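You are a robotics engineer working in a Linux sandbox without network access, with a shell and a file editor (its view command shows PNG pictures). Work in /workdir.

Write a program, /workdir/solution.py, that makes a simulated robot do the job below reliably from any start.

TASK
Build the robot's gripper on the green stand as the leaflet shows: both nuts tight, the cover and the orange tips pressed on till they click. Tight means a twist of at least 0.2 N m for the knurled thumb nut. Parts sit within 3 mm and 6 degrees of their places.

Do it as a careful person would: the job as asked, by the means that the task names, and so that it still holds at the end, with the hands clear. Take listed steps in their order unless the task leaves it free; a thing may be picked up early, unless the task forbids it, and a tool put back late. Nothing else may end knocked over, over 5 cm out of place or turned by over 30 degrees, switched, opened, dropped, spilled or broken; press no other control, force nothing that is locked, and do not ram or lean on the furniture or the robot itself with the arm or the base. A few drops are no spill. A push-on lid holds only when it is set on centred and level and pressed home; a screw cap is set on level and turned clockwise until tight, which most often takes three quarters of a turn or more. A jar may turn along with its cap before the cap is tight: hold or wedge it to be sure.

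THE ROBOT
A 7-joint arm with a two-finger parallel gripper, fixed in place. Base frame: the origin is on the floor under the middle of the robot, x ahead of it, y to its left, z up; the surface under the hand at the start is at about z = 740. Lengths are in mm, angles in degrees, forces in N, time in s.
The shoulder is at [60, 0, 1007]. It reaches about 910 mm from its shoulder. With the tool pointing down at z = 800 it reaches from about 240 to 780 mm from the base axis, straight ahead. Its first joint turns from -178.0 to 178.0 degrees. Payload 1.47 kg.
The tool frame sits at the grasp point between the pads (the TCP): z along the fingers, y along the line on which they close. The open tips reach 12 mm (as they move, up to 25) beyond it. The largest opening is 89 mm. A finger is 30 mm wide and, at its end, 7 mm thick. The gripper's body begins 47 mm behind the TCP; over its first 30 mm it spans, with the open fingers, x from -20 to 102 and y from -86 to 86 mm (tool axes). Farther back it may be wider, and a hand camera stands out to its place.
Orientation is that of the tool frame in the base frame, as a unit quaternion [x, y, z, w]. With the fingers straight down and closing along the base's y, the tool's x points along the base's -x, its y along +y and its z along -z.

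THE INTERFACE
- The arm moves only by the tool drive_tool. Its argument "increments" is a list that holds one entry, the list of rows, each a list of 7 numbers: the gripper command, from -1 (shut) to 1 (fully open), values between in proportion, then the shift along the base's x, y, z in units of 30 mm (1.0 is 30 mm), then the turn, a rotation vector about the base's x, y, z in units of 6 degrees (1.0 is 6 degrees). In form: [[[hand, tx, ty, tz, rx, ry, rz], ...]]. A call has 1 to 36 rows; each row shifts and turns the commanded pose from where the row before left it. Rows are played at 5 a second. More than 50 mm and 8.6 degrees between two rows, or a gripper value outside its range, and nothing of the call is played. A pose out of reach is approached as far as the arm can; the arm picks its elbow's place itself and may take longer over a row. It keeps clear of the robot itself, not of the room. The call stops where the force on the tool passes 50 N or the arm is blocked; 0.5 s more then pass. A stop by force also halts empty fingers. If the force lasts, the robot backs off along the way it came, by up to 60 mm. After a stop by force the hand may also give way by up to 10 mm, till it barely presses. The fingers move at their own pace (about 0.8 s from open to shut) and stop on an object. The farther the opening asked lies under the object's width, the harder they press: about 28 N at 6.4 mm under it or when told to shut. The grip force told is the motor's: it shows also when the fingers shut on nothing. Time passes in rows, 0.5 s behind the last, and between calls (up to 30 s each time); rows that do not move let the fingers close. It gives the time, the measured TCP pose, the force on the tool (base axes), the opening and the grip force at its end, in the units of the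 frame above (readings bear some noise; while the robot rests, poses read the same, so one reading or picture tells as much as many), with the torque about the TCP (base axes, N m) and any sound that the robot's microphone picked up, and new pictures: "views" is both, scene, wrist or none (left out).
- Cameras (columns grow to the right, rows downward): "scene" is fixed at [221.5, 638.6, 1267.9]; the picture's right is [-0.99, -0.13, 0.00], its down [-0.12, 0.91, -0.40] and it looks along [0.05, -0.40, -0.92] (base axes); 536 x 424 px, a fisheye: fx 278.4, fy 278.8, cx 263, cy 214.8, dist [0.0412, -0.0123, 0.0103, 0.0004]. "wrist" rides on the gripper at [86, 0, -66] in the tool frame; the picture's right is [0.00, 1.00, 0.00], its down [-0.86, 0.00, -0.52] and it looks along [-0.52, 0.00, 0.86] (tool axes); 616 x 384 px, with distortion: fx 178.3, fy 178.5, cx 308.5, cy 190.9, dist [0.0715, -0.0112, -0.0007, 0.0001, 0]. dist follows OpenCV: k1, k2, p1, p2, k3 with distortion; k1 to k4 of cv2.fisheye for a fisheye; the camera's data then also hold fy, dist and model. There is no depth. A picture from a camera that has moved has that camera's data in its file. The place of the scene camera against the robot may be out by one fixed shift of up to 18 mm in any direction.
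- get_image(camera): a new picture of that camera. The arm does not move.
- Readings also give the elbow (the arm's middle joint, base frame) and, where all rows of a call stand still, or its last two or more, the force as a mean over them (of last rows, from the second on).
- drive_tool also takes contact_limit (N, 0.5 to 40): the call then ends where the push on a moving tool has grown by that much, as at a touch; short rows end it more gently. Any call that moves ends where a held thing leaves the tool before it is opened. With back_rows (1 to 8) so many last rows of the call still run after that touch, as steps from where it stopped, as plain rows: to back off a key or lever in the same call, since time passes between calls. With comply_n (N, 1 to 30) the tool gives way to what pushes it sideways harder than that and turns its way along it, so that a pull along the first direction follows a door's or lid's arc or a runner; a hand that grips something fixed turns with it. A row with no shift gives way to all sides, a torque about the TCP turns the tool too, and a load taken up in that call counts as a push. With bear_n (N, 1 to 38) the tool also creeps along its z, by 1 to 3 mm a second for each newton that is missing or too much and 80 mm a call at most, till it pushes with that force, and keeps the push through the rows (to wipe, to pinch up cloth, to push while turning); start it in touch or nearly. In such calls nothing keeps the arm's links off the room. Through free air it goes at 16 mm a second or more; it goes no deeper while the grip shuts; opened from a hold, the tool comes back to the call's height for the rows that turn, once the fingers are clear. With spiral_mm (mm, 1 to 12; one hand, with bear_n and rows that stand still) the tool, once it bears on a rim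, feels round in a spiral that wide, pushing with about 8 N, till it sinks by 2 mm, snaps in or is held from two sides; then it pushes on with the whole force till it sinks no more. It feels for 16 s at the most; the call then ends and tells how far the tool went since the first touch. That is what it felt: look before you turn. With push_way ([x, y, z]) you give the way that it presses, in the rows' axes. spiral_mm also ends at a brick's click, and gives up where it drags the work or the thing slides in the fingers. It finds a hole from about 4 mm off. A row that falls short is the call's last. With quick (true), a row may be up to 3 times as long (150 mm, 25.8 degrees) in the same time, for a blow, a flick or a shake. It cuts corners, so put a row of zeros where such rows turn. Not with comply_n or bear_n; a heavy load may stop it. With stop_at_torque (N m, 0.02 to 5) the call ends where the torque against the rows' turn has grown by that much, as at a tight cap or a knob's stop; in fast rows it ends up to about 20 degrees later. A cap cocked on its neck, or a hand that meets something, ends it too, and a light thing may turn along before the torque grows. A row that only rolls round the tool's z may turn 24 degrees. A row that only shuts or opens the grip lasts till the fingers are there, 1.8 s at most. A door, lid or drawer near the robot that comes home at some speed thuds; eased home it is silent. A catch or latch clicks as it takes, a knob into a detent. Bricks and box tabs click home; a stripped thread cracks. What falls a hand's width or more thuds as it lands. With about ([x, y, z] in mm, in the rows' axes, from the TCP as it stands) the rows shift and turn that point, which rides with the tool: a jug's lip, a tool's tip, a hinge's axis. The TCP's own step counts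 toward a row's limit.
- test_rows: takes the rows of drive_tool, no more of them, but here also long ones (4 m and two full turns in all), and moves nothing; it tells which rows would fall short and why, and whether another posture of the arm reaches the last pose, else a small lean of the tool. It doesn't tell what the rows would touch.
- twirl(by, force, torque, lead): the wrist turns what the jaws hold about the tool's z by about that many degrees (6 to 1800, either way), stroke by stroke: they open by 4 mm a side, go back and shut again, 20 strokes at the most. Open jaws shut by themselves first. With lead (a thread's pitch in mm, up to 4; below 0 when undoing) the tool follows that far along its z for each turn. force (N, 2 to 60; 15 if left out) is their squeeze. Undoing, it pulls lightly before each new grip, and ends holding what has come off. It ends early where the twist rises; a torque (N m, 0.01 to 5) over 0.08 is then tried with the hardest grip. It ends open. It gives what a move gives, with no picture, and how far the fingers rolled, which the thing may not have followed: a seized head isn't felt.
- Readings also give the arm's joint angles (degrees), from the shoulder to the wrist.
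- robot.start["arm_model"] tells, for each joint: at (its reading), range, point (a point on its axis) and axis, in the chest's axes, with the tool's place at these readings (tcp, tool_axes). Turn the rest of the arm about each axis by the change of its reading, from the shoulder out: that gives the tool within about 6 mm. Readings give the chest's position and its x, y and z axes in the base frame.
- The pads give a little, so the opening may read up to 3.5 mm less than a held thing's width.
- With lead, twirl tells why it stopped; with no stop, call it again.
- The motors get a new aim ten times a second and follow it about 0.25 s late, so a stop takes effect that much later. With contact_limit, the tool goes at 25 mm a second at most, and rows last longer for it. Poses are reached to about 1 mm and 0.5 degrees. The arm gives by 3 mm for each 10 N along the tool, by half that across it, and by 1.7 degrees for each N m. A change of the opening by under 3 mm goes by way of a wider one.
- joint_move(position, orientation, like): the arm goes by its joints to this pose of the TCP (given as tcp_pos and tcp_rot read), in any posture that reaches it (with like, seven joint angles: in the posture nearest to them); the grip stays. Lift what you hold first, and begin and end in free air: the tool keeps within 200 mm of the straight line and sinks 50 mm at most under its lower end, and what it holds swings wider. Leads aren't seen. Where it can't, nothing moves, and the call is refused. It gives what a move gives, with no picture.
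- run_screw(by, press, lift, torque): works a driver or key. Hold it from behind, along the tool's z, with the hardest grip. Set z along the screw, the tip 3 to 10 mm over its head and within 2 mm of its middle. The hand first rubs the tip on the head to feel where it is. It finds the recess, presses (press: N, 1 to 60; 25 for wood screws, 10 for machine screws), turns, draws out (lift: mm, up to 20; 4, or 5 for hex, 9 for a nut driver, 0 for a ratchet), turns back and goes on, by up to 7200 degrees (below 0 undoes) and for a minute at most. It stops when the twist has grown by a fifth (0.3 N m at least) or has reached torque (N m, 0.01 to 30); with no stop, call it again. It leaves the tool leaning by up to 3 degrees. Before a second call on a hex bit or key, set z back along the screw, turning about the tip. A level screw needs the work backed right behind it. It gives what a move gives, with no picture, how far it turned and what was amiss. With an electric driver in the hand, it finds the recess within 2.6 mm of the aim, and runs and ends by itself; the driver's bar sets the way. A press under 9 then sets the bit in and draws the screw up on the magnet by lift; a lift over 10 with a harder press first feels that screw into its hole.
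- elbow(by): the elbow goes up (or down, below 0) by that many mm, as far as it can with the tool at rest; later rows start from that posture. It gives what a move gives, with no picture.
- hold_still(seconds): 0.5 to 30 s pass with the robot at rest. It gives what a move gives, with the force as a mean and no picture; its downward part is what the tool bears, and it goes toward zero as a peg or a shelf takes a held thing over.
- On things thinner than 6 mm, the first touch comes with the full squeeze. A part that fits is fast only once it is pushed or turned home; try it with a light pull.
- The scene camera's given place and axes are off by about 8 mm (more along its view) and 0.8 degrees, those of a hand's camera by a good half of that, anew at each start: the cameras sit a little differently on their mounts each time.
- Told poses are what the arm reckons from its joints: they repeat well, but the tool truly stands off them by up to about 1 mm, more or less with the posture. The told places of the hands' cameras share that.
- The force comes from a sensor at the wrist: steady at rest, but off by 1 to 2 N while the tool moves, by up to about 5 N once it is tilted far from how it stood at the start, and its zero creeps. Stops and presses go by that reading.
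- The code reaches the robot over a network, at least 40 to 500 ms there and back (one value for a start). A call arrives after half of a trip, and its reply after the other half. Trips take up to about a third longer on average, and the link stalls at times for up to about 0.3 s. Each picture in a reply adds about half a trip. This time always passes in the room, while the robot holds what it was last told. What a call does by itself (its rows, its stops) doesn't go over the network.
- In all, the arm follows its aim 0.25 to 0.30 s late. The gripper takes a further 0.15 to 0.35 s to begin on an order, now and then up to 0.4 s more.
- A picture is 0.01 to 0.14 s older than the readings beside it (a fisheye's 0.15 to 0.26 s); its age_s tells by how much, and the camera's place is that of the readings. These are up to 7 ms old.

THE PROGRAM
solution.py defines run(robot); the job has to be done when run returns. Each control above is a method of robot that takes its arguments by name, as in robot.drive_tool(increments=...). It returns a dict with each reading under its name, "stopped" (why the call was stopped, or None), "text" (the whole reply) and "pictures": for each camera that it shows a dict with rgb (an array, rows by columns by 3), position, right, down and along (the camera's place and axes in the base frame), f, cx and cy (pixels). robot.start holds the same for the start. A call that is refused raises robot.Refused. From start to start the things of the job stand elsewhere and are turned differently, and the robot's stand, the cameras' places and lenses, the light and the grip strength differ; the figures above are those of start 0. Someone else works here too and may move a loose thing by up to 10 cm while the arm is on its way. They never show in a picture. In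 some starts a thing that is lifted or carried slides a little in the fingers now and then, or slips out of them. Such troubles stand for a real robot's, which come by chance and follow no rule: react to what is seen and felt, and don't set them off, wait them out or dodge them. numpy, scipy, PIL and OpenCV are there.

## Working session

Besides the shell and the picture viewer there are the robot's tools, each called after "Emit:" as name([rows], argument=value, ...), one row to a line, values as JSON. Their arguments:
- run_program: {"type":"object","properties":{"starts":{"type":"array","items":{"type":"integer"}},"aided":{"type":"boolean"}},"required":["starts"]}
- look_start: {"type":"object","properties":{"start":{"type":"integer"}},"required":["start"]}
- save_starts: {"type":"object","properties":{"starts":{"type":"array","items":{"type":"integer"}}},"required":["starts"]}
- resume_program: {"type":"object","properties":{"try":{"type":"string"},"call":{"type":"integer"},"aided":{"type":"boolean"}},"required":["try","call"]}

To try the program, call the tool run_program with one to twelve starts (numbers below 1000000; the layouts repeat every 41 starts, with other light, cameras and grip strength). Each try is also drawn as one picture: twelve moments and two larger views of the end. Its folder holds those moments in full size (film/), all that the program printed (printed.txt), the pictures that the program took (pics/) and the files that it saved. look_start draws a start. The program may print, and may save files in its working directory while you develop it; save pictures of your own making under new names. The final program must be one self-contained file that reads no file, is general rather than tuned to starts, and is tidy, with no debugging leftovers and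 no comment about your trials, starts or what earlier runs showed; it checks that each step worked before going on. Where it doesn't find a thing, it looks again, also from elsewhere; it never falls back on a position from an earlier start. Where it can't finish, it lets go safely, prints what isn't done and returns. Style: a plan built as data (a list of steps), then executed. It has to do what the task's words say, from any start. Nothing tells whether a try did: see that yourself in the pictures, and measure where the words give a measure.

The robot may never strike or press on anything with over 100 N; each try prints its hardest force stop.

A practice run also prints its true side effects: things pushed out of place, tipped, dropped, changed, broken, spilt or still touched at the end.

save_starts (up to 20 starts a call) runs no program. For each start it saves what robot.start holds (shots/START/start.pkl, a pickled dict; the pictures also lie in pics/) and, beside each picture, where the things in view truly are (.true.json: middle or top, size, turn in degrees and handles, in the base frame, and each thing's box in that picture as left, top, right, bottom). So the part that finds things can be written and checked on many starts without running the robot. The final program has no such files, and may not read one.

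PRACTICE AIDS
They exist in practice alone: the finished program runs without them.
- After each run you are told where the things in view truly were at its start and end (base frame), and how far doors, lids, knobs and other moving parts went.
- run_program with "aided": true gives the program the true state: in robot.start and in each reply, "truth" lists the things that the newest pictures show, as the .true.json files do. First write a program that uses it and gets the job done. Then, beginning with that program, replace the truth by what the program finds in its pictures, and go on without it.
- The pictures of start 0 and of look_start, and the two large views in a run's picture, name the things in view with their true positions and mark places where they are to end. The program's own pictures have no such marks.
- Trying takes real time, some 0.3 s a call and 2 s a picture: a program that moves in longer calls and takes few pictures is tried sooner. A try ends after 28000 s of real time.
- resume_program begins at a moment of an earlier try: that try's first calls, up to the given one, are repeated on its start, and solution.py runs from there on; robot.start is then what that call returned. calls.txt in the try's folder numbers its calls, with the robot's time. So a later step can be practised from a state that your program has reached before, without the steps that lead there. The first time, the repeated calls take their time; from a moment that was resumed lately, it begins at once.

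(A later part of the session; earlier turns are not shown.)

```bash
cd /workdir/dev; wc -l *.py; cat a_geom.py e_arm.py
```

```text
    73 a_geom.py
   196 b_shapes.py
     5 build.py
    35 c_hand.py
   277 d_view.py
   159 e_arm.py
   137 f_parts.py
   265 g_bench.py
   200 h_grasp.py
    66 hook.py
   416 i_job.py
     9 t_cal.py
    20 t_det.py
    23 t_hand.py
    29 t_lie.py
    12 t_mos.py
    14 t_ortho.py
    39 t_plan.py
     9 t_seek.py
    13 t_show.py
    32 t_stand.py
    14 t_sup.py
     8 t_x.py
    26 tl.py
    16 tr.py
    20 tt.py
  2113 total
import re
from contextlib import suppress
from copy import copy
from dataclasses import dataclass, replace
from functools import lru_cache
from itertools import product

import cv2
import numpy as np
from scipy import ndimage
from scipy.spatial import ConvexHull
from scipy.spatial.transform import Rotation

TABLE = 740.0
UP = np.array([0.0, 0.0, 1.0])


# ---------------------------------------------------------------- poses (4 x 4 matrices, mm and degrees)

def pose(at=(0, 0, 0), turn=(0, 0, 0)):
    """The pose at a point, turned by a rotation vector."""
    matrix = np.eye(4)
    matrix[:3, :3] = cv2.Rodrigues(np.radians(np.asarray(turn, float)))[0]
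    matrix[:3, 3] = at
    return matrix


def level(x=0.0, y=0.0, z=0.0, yaw=0.0):
    return pose((x, y, z), (0, 0, yaw))


def inverse(matrix):
    return np.linalg.inv(matrix)


def carried(matrix, points):
    return points @ matrix[:3, :3].T + matrix[:3, 3]


def turn_of(matrix):
    return Rotation.from_matrix(matrix[:3, :3]).as_rotvec(degrees=True)


def bearing(vector):
    return np.degrees(np.arctan2(vector[..., 1], vector[..., 0]))


def heading(angle):
    return np.stack([np.cos(np.radians(angle)), np.sin(np.radians(angle)), 0.0 * angle], -1)


def wrapped(angle):
    return (angle + 180) % 360 - 180


def norm(vectors):
    return np.linalg.norm(vectors, axis=-1)


def angle_between(a, b):
    return np.degrees(np.arccos(np.clip(a @ b, -1, 1)))


def raised(matrix, height):
    return level(z=height) @ matrix


def tilt_of(matrix):
    return angle_between(UP, matrix[:3, 2])


def ground_grid(xs, ys):
    return np.stack(np.meshgrid(xs, ys, [0.0]), -1)[:, :, 0]
from d_view import *
# ---------------------------------------------------------------- the arm

DOWN = pose(turn=(0, 180, 0))


def tool_pose(at, yaw, lean=(0, 0, 0)):
    """The tool pointing down with its camera opposite the yaw's heading, then leant by a level rotation vector."""
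    return pose(at, lean) @ level(yaw=yaw) @ DOWN


def lean_toward(direction, angle):
    """The lean that swings the fingertips toward a heading."""
    return heading(direction - 90) * angle


def yaw_of(tool):
    return np.degrees(np.arctan2(-tool[..., 1, 0] - tool[..., 0, 1], tool[..., 1, 1] - tool[..., 0, 0]))


def split(tool):
    """The yaw and lean of a tool pose."""
    axis = np.cross(-UP, tool[:3, 2])
    return yaw_of(tool), axis / max(norm(axis), 1e-9) * angle_between(-UP, tool[:3, 2])


class Arm:
    """Moves and readings. Every move is sent as steps from the measured pose."""

    def __init__(self, robot):
        self.robot = robot
        self.reading = robot.start
        self.shoulder = np.array(robot.start["chest position"]) + robot.start["arm_model"]["point"][0]
        self.camera = Camera(robot.start["pictures"]["wrist"])
        self.order = self.opening
        self.clicks = 0

    @property
    def tool(self):
        return pose(self.reading["tcp_pos"], Rotation.from_quat(self.reading["tcp_rot"]).as_rotvec(degrees=True))

    @property
    def opening(self):
        return self.reading["grip_width"]

    @property
    def push(self):
        return self.reading["wrist_force"][2]

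    def azimuth(self, point):
        return bearing(point - self.shoulder)

    def distance(self, point):
        return norm(point[:2] - self.shoulder[:2])

    def spin(self, tool):
        """The last joint's angle for a tool pose, with the elbow up."""
        return wrapped(self.azimuth(tool[..., :3, 3]) - 180 - yaw_of(tool))

    def line(self, start, goal, pace=40.0, twist=7.0, start_spin=None):
        """Evenly spaced poses after the start up to the goal; the wrist turns the way that its joint allows."""
        (yaw0, lean0), (yaw1, lean1) = split(start), split(goal)
        spin0 = self.spin(start)
        if start_spin is not None:
            spin0 = start_spin + wrapped(spin0 - start_spin)
        turn = wrapped(self.azimuth(goal[:3, 3]) - self.azimuth(start[:3, 3])) - self.spin(goal) + spin0
        turn = wrapped(yaw1 - yaw0) + 360 * round((turn - wrapped(yaw1 - yaw0)) / 360)
        shift = goal[:3, 3] - start[:3, 3]
        count = int(max(norm(shift) / pace, (abs(turn) + norm(lean1 - lean0)) / twist)) + 1
        return [tool_pose(start[:3, 3] + shift * t, yaw0 + turn * t, lean0 + (lean1 - lean0) * t)
                for t in np.arange(1, count + 1) / count]

    def wrist(self, tools):
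        """Where the wrist joint is for tool poses: behind the tool and off its axis."""
        at, axis = tools[..., :3, 3], tools[..., :3, 2]
        outward = heading(self.azimuth(at))
        offset = outward - axis * (axis * outward).sum(-1, keepdims=True)
        return at - 247 * axis - 76 * offset / (norm(offset)[..., None] + 1e-9)

    def strain(self, tools):
        """How awkward tool poses are for the arm; infinite where they are not well within reach."""
        wrist = self.wrist(tools)
        stretch, spin = norm(wrist - self.shoulder), np.abs(self.spin(tools))
        lean = angle_between(tools[..., :3, 2], -UP)
        within = (stretch > 168) & (stretch < 628) & (lean < 76) & (spin < 150) & (wrist[..., 2] > TABLE + 75)
        cost = 0.05 * (lean + np.maximum(spin - 105, 0) + np.maximum(stretch - 605, 0)) + 0.004 * spin
        return np.where(within, cost, np.inf)

    def shortfall(self, poses):
        """Which of some poses in a row the robot says it would not reach."""
        tested = poses[::-(len(poses) // 36 + 1)][::-1]
        verdict = self.robot.test_rows(increments=[self.rows(tested)]).get("would fall short", "")
        short = np.zeros(len(tested), bool)
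        short[[int(row) - 1 for row in re.findall(r"\d+", verdict.split("(")[0])]] = True
        return short

    def rows(self, poses):
        grip = float(np.clip(self.order / 44.5 - 1, -1, 1))
        return [[grip, *map(float, (b - a)[:3, 3] / 30), *map(float, turn_of(b @ inverse(a)) / 6)]
                for a, b in zip([self.tool, *poses], poses)]

    def take(self, reading):
        """Takes in a reply; false if the move was stopped."""
        self.reading = reading
        self.clicks += any(sound in str(reading.get("heard")) for sound in ("snap", "click"))
        return not reading["stopped"]

    def follow(self, poses, **options):
        rows = self.rows(poses)
        return all(self.take(self.robot.drive_tool(increments=[rows[first:first + 36]], **options))
                   for first in range(0, len(rows), 36))

    def move(self, goal, pace=40.0, **options):
        return self.follow(self.line(self.tool, goal, pace, start_spin=self.reading["joint angles"][6]), **options)

    def rise(self, height, pace=12.0):
        return self.move(raised(self.tool, height), pace)

    def sink(self, depth, limit, pace=2.5):
        """Goes straight down; false if it met a push of the limit on the way."""
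        return self.move(raised(self.tool, -depth), pace, contact_limit=limit)

    def align(self, goal, point):
        """Takes a pose, and corrects until a point given in the tool frame is where that pose puts it."""
        for attempt in range(5):
            aim = goal.copy()
            askew = norm(turn_of(goal @ inverse(self.tool))) > 0.5
            if not askew:
                aim[:3, :3] = self.tool[:3, :3]
            aim[:3, 3] += carried(goal, point) - carried(aim, point)
            error = (aim - self.tool)[:3, 3]
            if norm(error[:2]) < 0.5 + 0.15 * attempt and abs(error[2]) < 0.9 and (not askew or attempt > 1):
                break
            if not self.move(aim, 10):
                return False
        return norm(carried(goal, point) - carried(self.tool, point)) < 2.5

    def stay(self, rows, **options):
        return self.follow([self.tool] * rows, **options)

    def grip(self, opening):
        self.order = opening
        self.stay(1)

    def twirl(self, **options):
        """Turns what the fingers hold, stroke by stroke; gives how far they rolled."""
        self.take(self.robot.twirl(**options))
        self.order = self.opening
        return abs(self.reading["fingers rolled"])

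    def look(self):
        self.stay(2, views="wrist")
        return View(self.reading, self.camera)

    def raise_elbow(self):
        try:
            self.take(self.robot.elbow(by=300))
        except self.robot.Refused:
            pass
```

```bash
cd /workdir/dev; cat i_job.py
```

```text
from h_grasp import *
# ---------------------------------------------------------------- the job

TOUCH = 4.0         # N: a push of this much ends a gentle move
ABOVE_PARTS = 72    # mm over the bench: the empty hand passes over every loose part
STAND_OFF = 14      # mm over its goal at which a load is looked at and brought into line
PITCH = 1.25        # mm, of the thumb nuts' thread

# A search, round by round: the camera's distance from the spot (None for the whole bench) and its height,
# the radius that is searched, and the grade that ends it.
SEARCH = ((90, 170, 170, CLEAR), (130, 210, 260, CLEAR), (None, None, 900, CLEAR), (70, 150, 900, SURE))


class Setback(Exception):
    """Something went otherwise than planned; the step can be tried again."""


class Stuck(Exception):
    """The job cannot be finished."""


class Job:
    def __init__(self, robot):
        self.robot = robot
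        self.arm = Arm(robot)
        self.bench = self.planner = None
        self.load = None            # the part in the hand
        self.held = None            # its pose in the tool frame
        self.width = 0              # its width between the pads
        self.missing = []           # kinds of parts that have to be looked for, each with its last known place

    # ------------------------------------------------------------ getting about

    def travel(self, goal, opening=None):
        arm = self.arm
        points = hand_points(round(max(arm.opening, opening or 0)))
        if self.load:
            load = carried(self.held, part_points(self.load.kind))
            points = np.vstack([points, load, load + 10 * UP])
        poses = self.planner.route(goal, points, 14 if self.load else ABOVE_PARTS)
        if poses and opening:
            arm.order = opening
        arrived = poses and arm.follow(poses)
        self.check_load()
        if not arrived or norm((goal - arm.tool)[:3, 3]) > 15:
            self.planner.shunned.append(goal)
            arm.rise(15)
            raise Setback("the hand did not get through")

    def hover_over(self, tool, top):
        """A pose raised until the fingertips are over a height and over all loose parts."""
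        lowest = carried(tool, hand_points(20))[:, 2].min()
        return raised(tool, max(TABLE + ABOVE_PARTS, top + 10) - lowest)

    def look_from(self, eyes, spins):
        views = []
        for tool in filter(lambda tool: tool is not None, map(self.planner.viewpoint, eyes, spins)):
            with suppress(Setback):
                self.travel(tool, 8)
                views.append(self.arm.look())
        return views

    def look_round(self, point, distance, height):
        spins = np.array([-120, -40, 40, 120]) * np.copysign(1, -self.arm.spin(self.arm.tool))
        centre = np.array([*point[:2], max(TABLE, point[2] - 50) + height])
        return self.look_from(centre + distance * heading(self.arm.azimuth(point) - spins), spins)

    def survey(self):
        """Pictures of the whole work area, in a round trip along its front and its back."""
        columns = np.arange(-290, 391, 170)
        eyes = [(x, 60, 240) for x in columns[::-1]] + [(x, -130, 240) for x in columns]
        return self.look_from(carried(self.bench.frame, np.roll(eyes, -2, axis=0)), [0] * len(eyes))

    # ------------------------------------------------------------ finding things

    def sight_stand(self):
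        """The stand's rough pose, seen past the open or the shut fingers, or else from further round."""
        arm = self.arm
        home, sightings = arm.tool, [find_stand(View(self.robot.start, arm.camera))]
        arm.grip(8)
        for swing in (0, 25, -25, 50, -50):
            arm.move(nudged(home, arm.shoulder, [0, 0, 0, 0, 0, swing]))
            sightings.append(find_stand(arm.look()))
            score, stand = max(sightings, key=lambda pair: pair[0])
            if score > SURE:
                return stand
        raise Stuck("the green stand is not in sight")

    def overlook(self, stand):
        """Goes above the stand; gives its pose with y pointing away from the robot, and the picture."""
        arm = self.arm
        for back in (60, 90, 120):
            outward = arm.azimuth(stand[:3, 3])
            above = stand[:3, 3] - back * heading(outward) + 280 * UP
            arm.move(tool_pose(above, outward - 180 - np.clip(arm.reading["joint angles"][6], -130, 130)))
            arm.move(tool_pose(above, outward - 180, lean_toward(outward, 15)))
            arm.raise_elbow()
            view = arm.look()
            score, seen = find_stand(view)
            if score > SURE:
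                return seen @ level(yaw=180 * (seen[:3, 1] @ heading(outward) < 0)), view
        raise Stuck("the green stand cannot be made out")

    def locate_stand(self):
        """Finds the stand, and from pictures all round it the true place of the camera."""
        arm = self.arm
        stand, overview = self.overlook(self.sight_stand())
        views = [overview]
        for spin, height in ((0, 150), (-120, 110), (-60, 150), (60, 150), (120, 110)):
            yaw = arm.azimuth(stand[:3, 3]) - 180 - spin
            if not arm.move(tool_pose(stand[:3, 3] + height * UP + 50 * heading(yaw), yaw)):
                raise Stuck("the hand met something above the stand")
            views.append(arm.look())
        self.lay_out(stand, views)
        return views

    def lay_out(self, stand, views):
        """Sets up the model of the bench from all pictures so far."""
        stand = calibrate(STAND, stand, views)
        if support(STAND, stand, views)[0] < SURE:
            raise Stuck("the pictures do not agree on the stand's place")
        self.bench = Bench(stand)
        self.bench.map_room(views)
        self.planner = Planner(self.arm, self.bench)

    def take_stock(self):
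        views = self.locate_stand() + self.survey()
        self.lay_out(self.bench.frame, views)
        bench, centre = self.bench, self.bench.frame[:3, 3]
        for kind in (HOUSING, COVER, HOLDER, RING, PINION, TIP, CHUCK, JAW, FINGER, NUT, DOWEL):
            needed = sum(step.kind is kind for step in PLAN)
            area = bench.around(centre, 700 if kind is CHUCK else 520)
            bench.search(kind, needed or (4 if kind is CHUCK else 1), views, area)
            self.missing += [(kind, centre)] * (needed - len(bench.parts(kind)))

    def seek(self, kind, point, step):
        """Looks for a part round a point, then round the best lead so far and over the whole bench."""
        bench, views, lead = self.bench, [], point
        place = bench.frame @ step.place
        seats = [raised(place, step.depth * share) for share in (0, 0.5, 1) if kind is step.kind]
        for distance, height, radius, grade in SEARCH:
            views += self.look_round(lead, distance, height) if distance else self.survey()
            area = bench.around(point, radius) & bench.around(bench.frame[:3, 3], 600)
            if kind is DOWEL:
                bench.follow_holder(views, area)
            found = bench.sight(kind, views, point, area, seats + bench.dowel_seats() * (kind is DOWEL))
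            if found.score > grade:
                bench.enter(kind, found.pose)
                return
            lead = carried(found.pose, kind.shape.middle) if found.score > FAINT else point

    def lose(self, part, point):
        if part in self.bench.things:
            self.bench.things.remove(part)
        self.missing.append((part.kind, point))

    def doubt(self, part, reason):
        """Gives up the belief in a part's pose; gives the setback to raise."""
        self.bench.doubted.append(part)
        self.lose(part, part.middle)
        return Setback(f"the {part.kind.name} {reason}")

    def confirm(self, part):
        """Corrects a part's pose from a new picture; gives how far it was off, or None if it does not show."""
        seen = self.bench.relocate(part, [self.arm.look()])
        if seen.score < FAINT:
            return None
        before, part.pose = part.pose, seen.pose
        return mismatch(part.kind, before, part.pose)

    # ------------------------------------------------------------ picking up and putting down

    def check_load(self):
        if self.load and self.arm.opening < self.width - 6:
            part, self.load = self.load, None
            self.lose(part, carried(self.arm.tool @ self.held, part.shape.middle))
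            raise Setback(f"the {part.kind.name} slipped out of the fingers")

    def approach(self, part, step):
        """Chooses a grasp and hovers over the part, until a close picture agrees with the plan."""
        for _ in range(3):
            grasp = self.planner.grasp(part, step, self.bench.frame @ step.place)
            if grasp is None:
                raise self.doubt(part, "lies where the hand cannot get at it")
            twin = inverse(part.pose) @ grasp.pick.where
            self.travel(self.hover_over(grasp.pick.where @ grasp.hold.approach, part.top), grasp.pick.opening)
            error = self.confirm(part)
            if error is None:
                raise self.doubt(part, "is not where it was")
            if error < 3:
                return grasp, twin
        raise self.doubt(part, "does not keep still")

    def pick(self, part, step):
        arm = self.arm
        grasp, twin = self.approach(part, step)
        hold = grasp.hold
        goal = part.pose @ twin @ hold.approach
        pinch = np.array([0, 0, tip_reach(hold.width)])
        arm.align(raised(goal, arm.tool[2, 3] - goal[2, 3]), pinch)
        arm.sink(arm.tool[2, 3] - goal[2, 3] - 2, TOUCH, 5)
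        if arm.tool[2, 3] - goal[2, 3] > 4:
            self.planner.shunned.append(goal)
            self.lose(part, part.middle)
            raise Setback(f"the fingers met something on the way to the {part.kind.name}")
        if (self.confirm(part) or 0) > 3:
            raise Setback(f"the {part.kind.name} has shifted")
        goal = part.pose @ twin @ hold.approach
        arm.align(goal, pinch)
        arm.grip(0)
        arm.stay(2)
        if abs(arm.opening - hold.width) > 3.5:
            arm.grip(grasp.pick.opening)
            raise self.doubt(part, "is not between the fingers as it should be")
        self.bench.things.remove(part)
        self.load, self.width = part, hold.width
        self.held = level(*carried(inverse(arm.tool), goal[:3, 3]) * [1, 0, 1]) @ inverse(hold.tool)
        arm.rise(10, 5)
        self.check_load()
        return grasp

    def present(self, where):
        """Brings the load into line just above a pose, if a picture shows that it still sits as it was taken."""
        arm, kind = self.arm, self.load.kind
        goal = raised(where, STAND_OFF) @ inverse(self.held)
        self.travel(goal)
        view = arm.look()
        self.check_load()
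        slipped = None if kind.mirror else slipped_pose(kind.shape, view.tool @ self.held, view)
        if slipped is not None:
            self.held = inverse(view.tool) @ slipped
            raise Setback(f"the {kind.name} has slid in the fingers")
        aligned = arm.align(goal, self.held[:3, 3])
        self.check_load()
        if not aligned:
            self.planner.shunned.append(goal)
            raise Setback(f"the {kind.name} could not be brought into line")

    def gap(self, where):
        """How far the load is above a pose."""
        self.check_load()
        return (self.arm.tool @ self.held - where)[2, 3]

    def let_go(self, opening, free_push):
        """Takes the push off the load, opens and rises clear of it."""
        arm, part = self.arm, self.load
        arm.rise(np.clip((arm.push - free_push - 1) / 3.3, 0, 6))
        part.pose, self.load = arm.tool @ self.held, None
        self.bench.things.append(part)
        arm.grip(opening)
        arm.move(self.hover_over(arm.tool, part.top), 8)

    def park(self, stance):
        """Puts the load down on the bench, to be looked at and gripped anew."""
        part = self.load
        self.present(stance.where)
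        free_push = self.arm.push
        self.arm.sink(self.gap(stance.where) + 6, TOUCH - 1)
        self.check_load()
        self.let_go(stance.opening, free_push)
        self.lose(part, part.middle)

    def unload(self):
        """Parks whatever the hand holds: upright if it can, else in any way in which it will lie."""
        if not self.load:
            return
        for rest in resting_poses(self.load.kind):
            spots = [twin for spot in self.planner.parking(self.load, [rest])
                     for twin in twins(self.load.kind, spot, 30)]
            stance = self.planner.stance(self.load, inverse(self.held), self.width, spots, LEAVING)
            if stance.opening:
                return self.park(stance)
        raise Stuck(f"there is no place to put the {self.load.kind.name} down")

    # ------------------------------------------------------------ fitting parts

    def insert(self, step, stance):
        """Lowers the load into its place, feeling for the way in if need be, and lets go; true if it is home."""
        arm, part, where = self.arm, self.load, stance.where
        enough = {"seat": 1.5, "click": step.depth - 5, "screw": step.depth + 1.5}[step.fixing]
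        self.present(raised(where, step.depth))
        free_push = arm.push
        arm.sink(self.gap(where) + 3, TOUCH)
        for feel in ({}, {"spiral_mm": 4}):
            if self.gap(where) > enough:
                arm.stay(5, bear_n=15 if step.fixing == "click" else 8, push_way=[0, 0, -1], **feel)
        gap = self.gap(where)
        if gap > max(enough, step.depth - 4):
            arm.rise(step.depth + STAND_OFF - gap, 5)
            raise Setback(f"the {part.kind.name} did not go in")
        if step.fixing == "screw":
            tight = self.tighten()
            self.let_go(arm.opening, free_push)
            arm.raise_elbow()
            if not tight:
                raise self.doubt(part, "does not get tight")
            return True
        self.let_go(stance.opening, free_push)
        return gap < 1.5 and (step.fixing == "seat" or arm.clicks > 0)

    def tighten(self):
        """Turns the held nut until it is tight; one that binds before it has run down the stud comes off again."""
        arm, rolled = self.arm, 0
        arm.stay(4, bear_n=4)
        for _ in range(5):
            rolled += arm.twirl(by=1800, force=15, torque=0.3, lead=PITCH)
            if "torque asked for" in str(arm.reading["stopped"]):
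                break
        else:
            return False
        if rolled > 900:
            return True
        for _ in range(3):
            arm.twirl(by=-1800, force=30, torque=1.0, lead=-PITCH)
            if arm.opening < self.width + 3:
                arm.order = 0
                arm.rise(STAND_OFF + 8, 5)
                raise Setback("the thumb nut went on askew")
        return False

    def press(self, part, step):
        """Pushes a part home with the fingertips, and feels whether its top is then at the right height."""
        arm = self.arm
        touching, opening = self.planner.fingertips_on(part)
        above = raised(touching, step.depth + 8)
        self.travel(above, opening)
        arm.align(above, np.zeros(3))
        for force in (20, 30) if step.fixing == "click" else (10,):
            arm.sink((arm.tool - touching)[2, 3] + 4 + force / 3, force, 2)
            excess = (arm.tool - touching)[2, 3]
            if arm.clicks and excess < 2.7:
                break
        arm.move(self.hover_over(arm.tool, part.top + max(excess, 0) + 10), 8)
        arm.grip(50)
        if not -1.7 < excess < 2.7:
            raise self.doubt(part, "does not sit at the right height")

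    def secure(self, part, step, home):
        """Makes sure by sight, and where in doubt by touch, that a part that has been let go is in its place."""
        part.pose = self.bench.frame @ step.place
        seen = self.bench.relocate(part, [self.arm.look()]) if home else Sighting()
        if seen.score < FAINT:
            self.press(part, step)
            seen = self.bench.relocate(part, [self.arm.look()])
        if seen.score > SURE and norm((seen.pose - part.pose)[:3, 3]) > step.tolerance:
            self.lose(part, part.middle)
            raise Setback(f"the {part.kind.name} sits off its place")
        part.loose = False

    def has_dropped_in(self, part, step):
        place = self.bench.frame @ step.place
        gap = (part.middle - carried(place, part.shape.middle))[2]
        return (step.fixing != "screw" and -3 < gap < step.depth - 4
                and mismatch(part.kind, raised(part.pose, -gap), place) < step.tolerance + 0.5)

    def attempt(self, step):
        """One go at a step, after clearing up what the last one left; true once the part is fitted."""
        self.unload()
        while self.missing:
            self.seek(*self.missing.pop(), step)
        parts = [part for part in self.bench.parts(step.kind) if part.loose]
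        if not parts:
            self.seek(step.kind, self.bench.frame[:3, 3], step)
            if not any(part.loose for part in self.bench.parts(step.kind)):
                raise Stuck(f"the {step.kind.name} is not to be found")
            return False
        place = carried(self.bench.frame, step.place[:3, 3])
        part = min(parts, key=lambda part: norm(part.middle - place))
        if self.has_dropped_in(part, step):
            self.secure(part, step, home=False)
            return True
        grasp = self.pick(part, step)
        if grasp.direct:
            self.secure(part, step, self.insert(step, grasp.put))
        else:
            self.park(grasp.put)
        return grasp.direct

    def carry_out(self, step):
        self.arm.clicks = 0
        self.planner.shunned.clear()
        for _ in range(14):
            try:
                if self.attempt(step):
                    return
            except (Setback, self.robot.Refused) as setback:
                print(f"Setback: {setback}.")
        raise Stuck(f"the {step.kind.name} could not be fitted")

    def withdraw(self):
        """Puts down what the hand still holds, and takes the hand away from the work."""
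        arm = self.arm
        with suppress(Setback, Stuck):
            self.unload()
        if self.load:
            arm.sink(arm.tool[2, 3] - TABLE, TOUCH)
            self.let_go(self.width + 10, arm.push)
        if self.bench:
            away = carried(self.bench.frame, np.array([0, -120, 260]))
            self.travel(tool_pose(away, arm.azimuth(away) - 180))


def run(robot):
    job, done = Job(robot), 0
    try:
        job.take_stock()
        for step in PLAN:
            job.carry_out(step)
            done += 1
        print("The gripper is built.")
    except (Stuck, robot.Refused) as trouble:
        print(f"Stopped: {trouble}. Not done: {', '.join(step.kind.name for step in PLAN[done:])}.")
    try:
        job.withdraw()
    except (Setback, robot.Refused):
        job.arm.rise(60)
```

```bash
cd /workdir/dev; cat h_grasp.py f_parts.py
```

```text
from g_bench import *
# ---------------------------------------------------------------- choosing grasps and routes

COMING = ((14, 0), (8, 1.5), (28, 2))       # how much wider than a part the hand opens, and what that costs
LEAVING = ((10, 0), (6, 1))
WRIST = skin(plain_shape(disc(60, corners=8), 120).solids, 25) - 60 * UP


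@dataclass(eq=False)
class Hold:
    """The tool's pose in the frame of a part: as it comes, and once the pads have squared the part up."""
    approach: np.ndarray
    tool: np.ndarray
    width: float
    square: bool            # it is firm and exact enough for fitting the part
    cost: float


@dataclass
class Stance:
    """A part's pose, and how far the hand opens around it there."""
    cost: float = np.inf
    where: np.ndarray = None
    opening: int = 0


@dataclass
class Grasp:
    hold: Hold
    pick: Stance
    put: Stance
    direct: bool = False    # the part goes straight to its place, not to a spot where it is gripped anew

    @property
    def cost(self):
        return self.hold.cost + self.pick.cost + self.put.cost


@lru_cache(maxsize=None)
def holds(kind):
    """All ways to hold a kind, the plainest first: tilted in the pads' plane, shifted, shallow or askew."""
    tilts = [0] + [sign * tilt for tilt in (*range(10, 91, 8), 100, 112, 135, 158) for sign in (1, -1)]
    sides = (0, 180) if kind.symmetry == 360 else (0,)
    variants = [*product((0, -5, 5, -10, 10), (False, True), [0]), *product((0, -10, 10), [False], (-10, 10, -20, 20))]
    found = []
    for (rank, grip), side, tilt, (shift, shallow, skew) in product(enumerate(kind.grips), sides, tilts, variants):
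        depth = min(grip.pinch - grip.tips, 2.5 if shallow else 7 if tilt else np.inf)
        pinch = level(z=grip.pinch, yaw=side) @ pose(turn=grip.turn) @ pose(turn=(0, tilt, 0)) @ DOWN
        back = level(shift, 0, depth - tip_reach(grip.width))
        lean = pose(turn=(skew, 0, 0)) @ level(z=np.tan(np.radians(abs(skew))) * grip.width / 4)
        cost = 1.5 * rank + bool(tilt) + 0.04 * shift ** 2 + 7 * shallow + 0.8 * abs(skew)
        square = abs(tilt) < 40 and not (shallow or skew or grip.turn == ENDWISE)
        found.append(Hold(pinch @ lean @ back, pinch @ back, grip.width, square, cost))
    return sorted(found, key=lambda hold: hold.cost)


class Planner:
    """Finds poses and paths in which the hand is within reach and clear of what stands on the bench."""

    def __init__(self, arm, bench):
        self.arm, self.bench = arm, bench
        self.shunned = []       # tool poses that have not worked

    def crowding(self, points, ignore=None):
        """Zero for points with ample room at their sides, infinite for points that touch something."""
        if self.bench.clearance(points, ignore, 2) < 1:
            return np.inf
        return 0.2 * (7 - self.bench.clearance(points + 6 * UP, ignore, 7)) ** 2

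    def stance(self, part, tool, width, poses, slacks, bound=np.inf):
        """The best of a part's poses for a tool pose in its frame, if it costs less than a bound."""
        best = Stance(bound)
        tools = np.reshape(poses, (-1, 4, 4)) @ tool
        lowest = (tools[:, 2, :3] @ hand_corners(round(width)).T).min(1) + tools[:, 2, 3]
        if lowest.max(initial=0) < TABLE + 1:
            return Stance()
        strains = np.where(lowest > TABLE + 1, self.arm.strain(tools), np.inf)
        for other in self.shunned:
            alike = (tools[:, :3, :3] * other[:3, :3]).sum((1, 2)) > 2.9
            strains += 25 * (alike & (norm((tools - other)[:, :2, 3]) < 25))
        for index, (slack, extra) in product(np.argsort(strains)[:np.sum(strains < bound)], slacks):
            opening, cost = round(width + slack), strains[index] + extra
            if cost < best.cost and part.shape.distance(carried(tool, hand_points(opening))).min() > 1:
                hand = carried(tools[index], np.vstack([hand_points(opening), hand_points(round(width))]))
                cost += self.crowding(np.vstack([hand, self.arm.wrist(tools[index]) + WRIST]), part)
                if cost < best.cost:
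                    best = Stance(cost, poses[index], opening)
        return best if best.opening else Stance()

    def transfer(self, part, options, sources, targets, bound=np.inf):
        """The cheapest grasp among some holds that takes a part from one of some poses to one of some others."""
        best = None
        for hold in options:
            if hold.cost < bound:
                pick = self.stance(part, hold.approach, hold.width, sources, COMING, bound - hold.cost)
                if pick.opening:
                    put = self.stance(part, hold.tool, hold.width, targets, LEAVING, bound - hold.cost - pick.cost)
                    if put.opening:
                        best = Grasp(hold, pick, put)
                        bound = best.cost
        return best

    def parking(self, part, rests):
        """Poses at free spots in which a part may be put down in some resting poses."""
        poses = np.array([level(*spot, yaw) @ rest for spot in self.bench.free_spots(part, self.arm.shoulder)
                          for rest in rests for yaw in range(0, 360, 30)]).reshape(-1, 4, 4)
        return poses[[self.bench.clearance(carried(where, part_points(part.kind)), part, 12) > 10 for where in poses]]

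    def grasp(self, part, step, place):
        """The best way to take a part to its place, or else to a spot where it can be gripped better."""
        kind, options = part.kind, holds(part.kind)
        picks, places = twins(kind, part.pose), twins(kind, place)
        square = options[:1] if step.fixing == "screw" else [hold for hold in options if hold.square]
        direct = self.transfer(part, square, [pick for pick in picks if tilt_of(pick) < 3], places)
        detour = 7 + min(self.stance(part, options[0].tool, options[0].width, places, LEAVING).cost, 20)
        gain = direct.cost - detour if direct else np.inf
        parked = self.transfer(part, options, picks, self.parking(part, [np.eye(4)]), gain) if gain > 0 else None
        if direct:
            return parked or replace(direct, direct=True)
        return parked if parked and parked.cost < 22 else self.righting(part, parked)

    def righting(self, part, fallback):
        """A grasp that sets a fallen part down nearly upright, or lays it where it is easier to stand up."""
        kind, options = part.kind, holds(part.kind)
        picks, standing = twins(kind, part.pose), self.parking(part, [np.eye(4), *tipped_poses(kind, 30)])
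        choices = [(fallback, 0), (self.transfer(part, options, picks, standing), 3)]
        sides = [rest for rest in resting_poses(kind) if 80 < tilt_of(rest) < 120]
        same = [rest for rest in sides if any(angle_between(rest[2, :3], pick[2, :3]) < 10 for pick in picks)]
        lying = np.array([twin for where in self.parking(part, same or sides) for twin in twins(kind, where, 90)])
        stand_up = self.transfer(part, options, lying, standing, 30)
        if stand_up:
            choices.append((self.transfer(part, options, picks, twins(kind, stand_up.pick.where)), stand_up.cost + 2))
        rated = [(grasp.cost + later, grasp) for grasp, later in choices if grasp]
        return min(rated, key=lambda pair: pair[0])[1] if rated else self.transfer(part, options, picks, lying)

    def headroom(self, tool, points, floor):
        """How far a pose has to rise for its points to clear everything; infinite if that does not help."""
        points = carried(tool, points)
        for lift in max(0, TABLE + floor - points[:, 2].min()) + np.arange(0, 200, 10):
            if self.bench.clearance(points + lift * UP, limit=12) > 10:
                return lift
        return np.inf

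    def path(self, corners, points, floor):
        """Straight legs through some poses, raised over whatever is in the way; None if that does not help."""
        poses, spin = [self.arm.tool], self.arm.reading["joint angles"][6]
        for corner in corners:
            poses += self.arm.line(poses[-1], corner, 25, start_spin=spin if len(poses) == 1 else None)
        lifts = [0] + [self.headroom(tool, points, floor) for tool in poses[1:-1]] + [0]
        if not np.isfinite(lifts).all():
            return None
        heights = ndimage.maximum_filter1d([tool[2, 3] + lift for tool, lift in zip(poses, lifts)], 3)
        heights = (heights - 15 * np.abs(np.subtract.outer(*[range(len(poses))] * 2))).max(1)
        poses = [raised(tool, height - tool[2, 3]) for tool, height in zip(poses, heights)]
        climb = self.arm.line(self.arm.tool, poses[0], 14, start_spin=spin)
        return climb + poses[1:] + self.arm.line(poses[-1], corners[-1], 14)

    def route(self, goal, points, floor):
        """Poses to a goal that keep points of the tool frame clear and above a floor: directly, or by the stand's front."""
        ends = (self.arm.tool, goal)
        hub = carried(self.bench.frame, np.array([0, -90, 0])) * [1, 1, 0] + (ends[0] + goal)[2, 3] / 2 * UP
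        swung = [level(yaw=self.arm.azimuth(hub) - self.arm.azimuth(end[:3, 3])) @ end for end in ends]
        detours = [[], [tool_pose(hub, *split(end)) for end in swung], [tool_pose(hub, *split(end)) for end in ends],
                   [tool_pose(hub, split(end)[0]) for end in swung]]
        best, fewest = None, np.inf
        for detour in detours:
            poses = self.path(detour + [goal], points, floor)
            short = self.arm.shortfall(poses) if poses else [True]
            if not short[-1] and sum(short) < fewest:
                best, fewest = poses, sum(short)
            if not fewest:
                break
        return best

    def viewpoint(self, eye, spin=0):
        """A tool pose with the wrist at some spin that puts the camera near a point, looking down; or None."""
        arm, outward = self.arm, self.arm.azimuth(eye)
        lean = lean_toward(outward, np.clip((arm.distance(eye) - 400) / 6, 0, 31))
        tool = tool_pose((0, 0, 0), outward - 180 - spin, lean)
        tool[:3, 3] = eye - carried(tool, WRIST_CAMERA)
        tool[:3, 3] += heading(outward) * max(0, 280 - arm.distance(tool[:3, 3]))
        inward = (self.bench.frame - tool)[:3, 3] * [1, 1, 0] - heading(outward) * 150
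        for share in np.arange(0, 0.6, 0.1):
            trial = level(*inward * share) @ tool
            if np.isfinite(arm.strain(trial)) and self.bench.clearance(carried(trial, hand_points(8))) > 25:
                return trial
        return None

    def fingertips_on(self, part):
        """The tool pose and the opening with which the fingertips rest on a part's top."""
        corners = carried(part.pose, part.shape.corners)
        crown = corners[corners[:, 2] > part.top - 1].mean(0)
        options = [(tool_pose(crown + tip_reach(opening) * UP, bearing(part.pose[:, 0]) + yaw), opening)
                   for opening in (1, 12) for yaw in range(0, 360, 90)]

        def cost(tool, opening):
            hand = carried(raised(tool, 2), hand_points(opening))
            return self.arm.strain(tool) + self.crowding(hand, part) + 0.3 * opening

        return min(options, key=lambda option: cost(*option))
from e_arm import *
# ---------------------------------------------------------------- the parts and the plan

@dataclass(frozen=True)
class Grip:
    """Two faces of a part to pinch, turned from its y axis; the heights of the pinch and of the fingertips."""
    turn: tuple
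    width: float
    pinch: float
    tips: float


ACROSS, ALONG, ENDWISE = (0, 0, 0), (0, 0, 90), (90, 0, 0)


@dataclass(eq=False)
class Kind:
    name: str
    shape: Shape
    colour: str
    tops: tuple                 # heights of the faces that show its colour from above
    symmetry: int               # it looks the same after this many degrees; 0 if it is round
    grips: tuple = ()
    reversible: bool = False    # it may be used upside down
    mirror: bool = False        # its sides are so shiny that they hardly show
    lift: float = 0.0           # how high above the bench it is laid out


DOWEL = Kind("dowel pin", dowel_shape(), "grey", (34,), 0,
             (Grip(ACROSS, 12, 26, 18), Grip(ENDWISE, 34, 17, 13)), reversible=True, mirror=True)
RING = Kind("centring ring", ring_shape(), "brass", (14, 28), 0,
            (Grip(ACROSS, 28, 22, 17), Grip(ENDWISE, 28, 14, 7)), reversible=True)
HOUSING = Kind("housing", housing_shape(), "black", (10, 26), 180, (Grip(ACROSS, 56, 28, 15),))
NUT = Kind("thumb nut", nut_shape(), "grey", (36,), 0,
           (Grip(ACROSS, 25.5, 32, 27.5), Grip(ACROSS, 25.5, 24, 18), Grip(ENDWISE, 36, 18, 11)))
PINION = Kind("pinion", pinion_shape(), "brass", (13,), 0,
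              (Grip(ACROSS, 20, 8, 2.5), Grip(ACROSS, 20, 11, 7)), reversible=True)
JAW = Kind("jaw", jaw_shape(), "grey", (13, 43), 360,
           (Grip(ACROSS, 20, 32, 22), Grip(ALONG, 16, 32, 22), Grip(ACROSS, 42.6, 8, 2), Grip(ENDWISE, 43.5, 21.7, 15)))
COVER = Kind("cover", cover_shape(), "blue", (8,), 180, (Grip(ACROSS, 56, 5, 1.5),), reversible=True, lift=12)
FINGER = Kind("finger", finger_shape(), "grey", (40, 62), 360,
              (Grip(ACROSS, 30, 30, 20), Grip(ALONG, 26, 18, 10), Grip(ACROSS, 30, 40, 33)))
TIP = Kind("orange tip", tip_shape(), "orange", (22,), 180,
           (Grip(ACROSS, 30, 14, 6), Grip(ALONG, 18, 14, 6), Grip(ACROSS, 30, 19, 16.2), Grip(ALONG, 18, 19, 16.2),
            Grip(ENDWISE, 22, 11, 4)))
HOLDER = Kind("dowel block", holder_shape(), "blue", (17,), 180)
CHUCK = Kind("collet chuck", chuck_shape(), "grey", (58, 98), 0)

STAND = stand_shape()
COVER_REST = plain_shape(oblong(42, 72), 11.5)
LEAFLET = leaflet_shape()
WALL = plain_shape(span(2, 400, -2000, 2000), 1000, span(-28, 400, -2000, 2000))
DOWEL_SEATS = (level(-24, 0, 5), level(24, 0, 5))


@dataclass(frozen=True)
class Step:
    """A part's place in the stand's frame, the height at which it first meets the assembly, and how it is fixed."""
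    kind: Kind
    place: np.ndarray
    entry: float
    fixing: str = "seat"
    tolerance: float = 4.0      # how far off a picture may show it; less for a part that nothing centres

    @property
    def depth(self):
        return self.entry - self.place[2, 3]


PLAN = [
    Step(DOWEL, level(-35.8, 0, 16), 30),
    Step(DOWEL, level(35.8, 0, 16), 30),
    Step(RING, level(0, 0, 16), 30),
    Step(HOUSING, level(0, 0, 30), 50),
    Step(NUT, level(-85, 0, 40), 48, "screw"),
    Step(NUT, level(85, 0, 40), 48, "screw"),
    Step(PINION, level(0, 0, 56), 76.5),
    Step(JAW, level(-36, 0, 56), 70, tolerance=2.2),
    Step(JAW, level(36, 0, 56, 180), 70, tolerance=2.2),
    Step(COVER, level(0, 0, 70), 99.5, "click"),
    Step(FINGER, level(-36, 0, 81.5), 99.5),
    Step(FINGER, level(36, 0, 81.5, 180), 99.5),
    Step(TIP, level(-30, 0, 129.4), 143.5, "click"),
    Step(TIP, level(30, 0, 129.4), 143.5, "click"),
]


def twins(kind, where, step=15):
    """The poses in which a part looks the same as in this one; a round one is turned in steps."""
    turns = [level(yaw=yaw) for yaw in range(0, 360, kind.symmetry or step)]
    if kind.reversible:
        turns += [turn @ pose(2 * kind.shape.middle * UP, (0, 180, 0)) for turn in turns]
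    return where @ np.array(turns)


def mismatch(kind, one, other):
    """How far apart two poses of a part are, at its farthest corner."""
    corners = np.column_stack([kind.shape.corners, np.ones(len(kind.shape.corners))])
    return np.linalg.norm((twins(kind, one, 5) - other) @ corners.T, axis=1).max(1).min()


@lru_cache(maxsize=None)
def part_points(kind):
    return skin(kind.shape.solids, 8)


@lru_cache(maxsize=None)
def resting_poses(kind):
    """The ways in which a part can lie on a level face at height zero, upright first."""
    planes = ConvexHull(kind.shape.corners).equations
    centre = kind.shape.filling.mean(0)
    rests = [np.eye(4)]
    for *normal, offset in planes:
        normal = np.array(normal)
        foot = centre - (normal @ centre + offset) * normal
        if (planes[:, :3] @ foot + planes[:, 3]).max() > 0.01:
            continue
        if not kind.symmetry:
            normal = np.array([norm(normal[:2]), 0, normal[2]])
        axis = np.cross(normal, -UP) + [0, 1e-9, 0]
        rest = pose(turn=axis / norm(axis) * angle_between(normal, -UP))
        rest[:3, 3] = -carried(rest, kind.shape.middle) * [1, 1, 0] - offset * UP
        if all(angle_between(twin[2, :3], rest[2, :3]) > 20 for other in rests for twin in twins(kind, other)):
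            rests.append(rest)
    return rests


@lru_cache(maxsize=None)
def tipped_poses(kind, limit):
    """Poses in which a part stands on an edge of its foot, tipped by up to a limit and so little that it falls back."""
    corners, centre = kind.shape.corners, kind.shape.filling.mean(0)
    poses = []
    for side in range(0, kind.symmetry or 1, 90):
        overhang = ((corners[corners[:, 2] < 0.1] - centre) @ heading(side)).max()
        tipped = pose(turn=heading(side + 90) * min(limit, 0.55 * np.degrees(np.arctan2(overhang, centre[2]))))
        poses.append(raised(tipped, -carried(tipped, corners)[:, 2].min()))
    return poses
```

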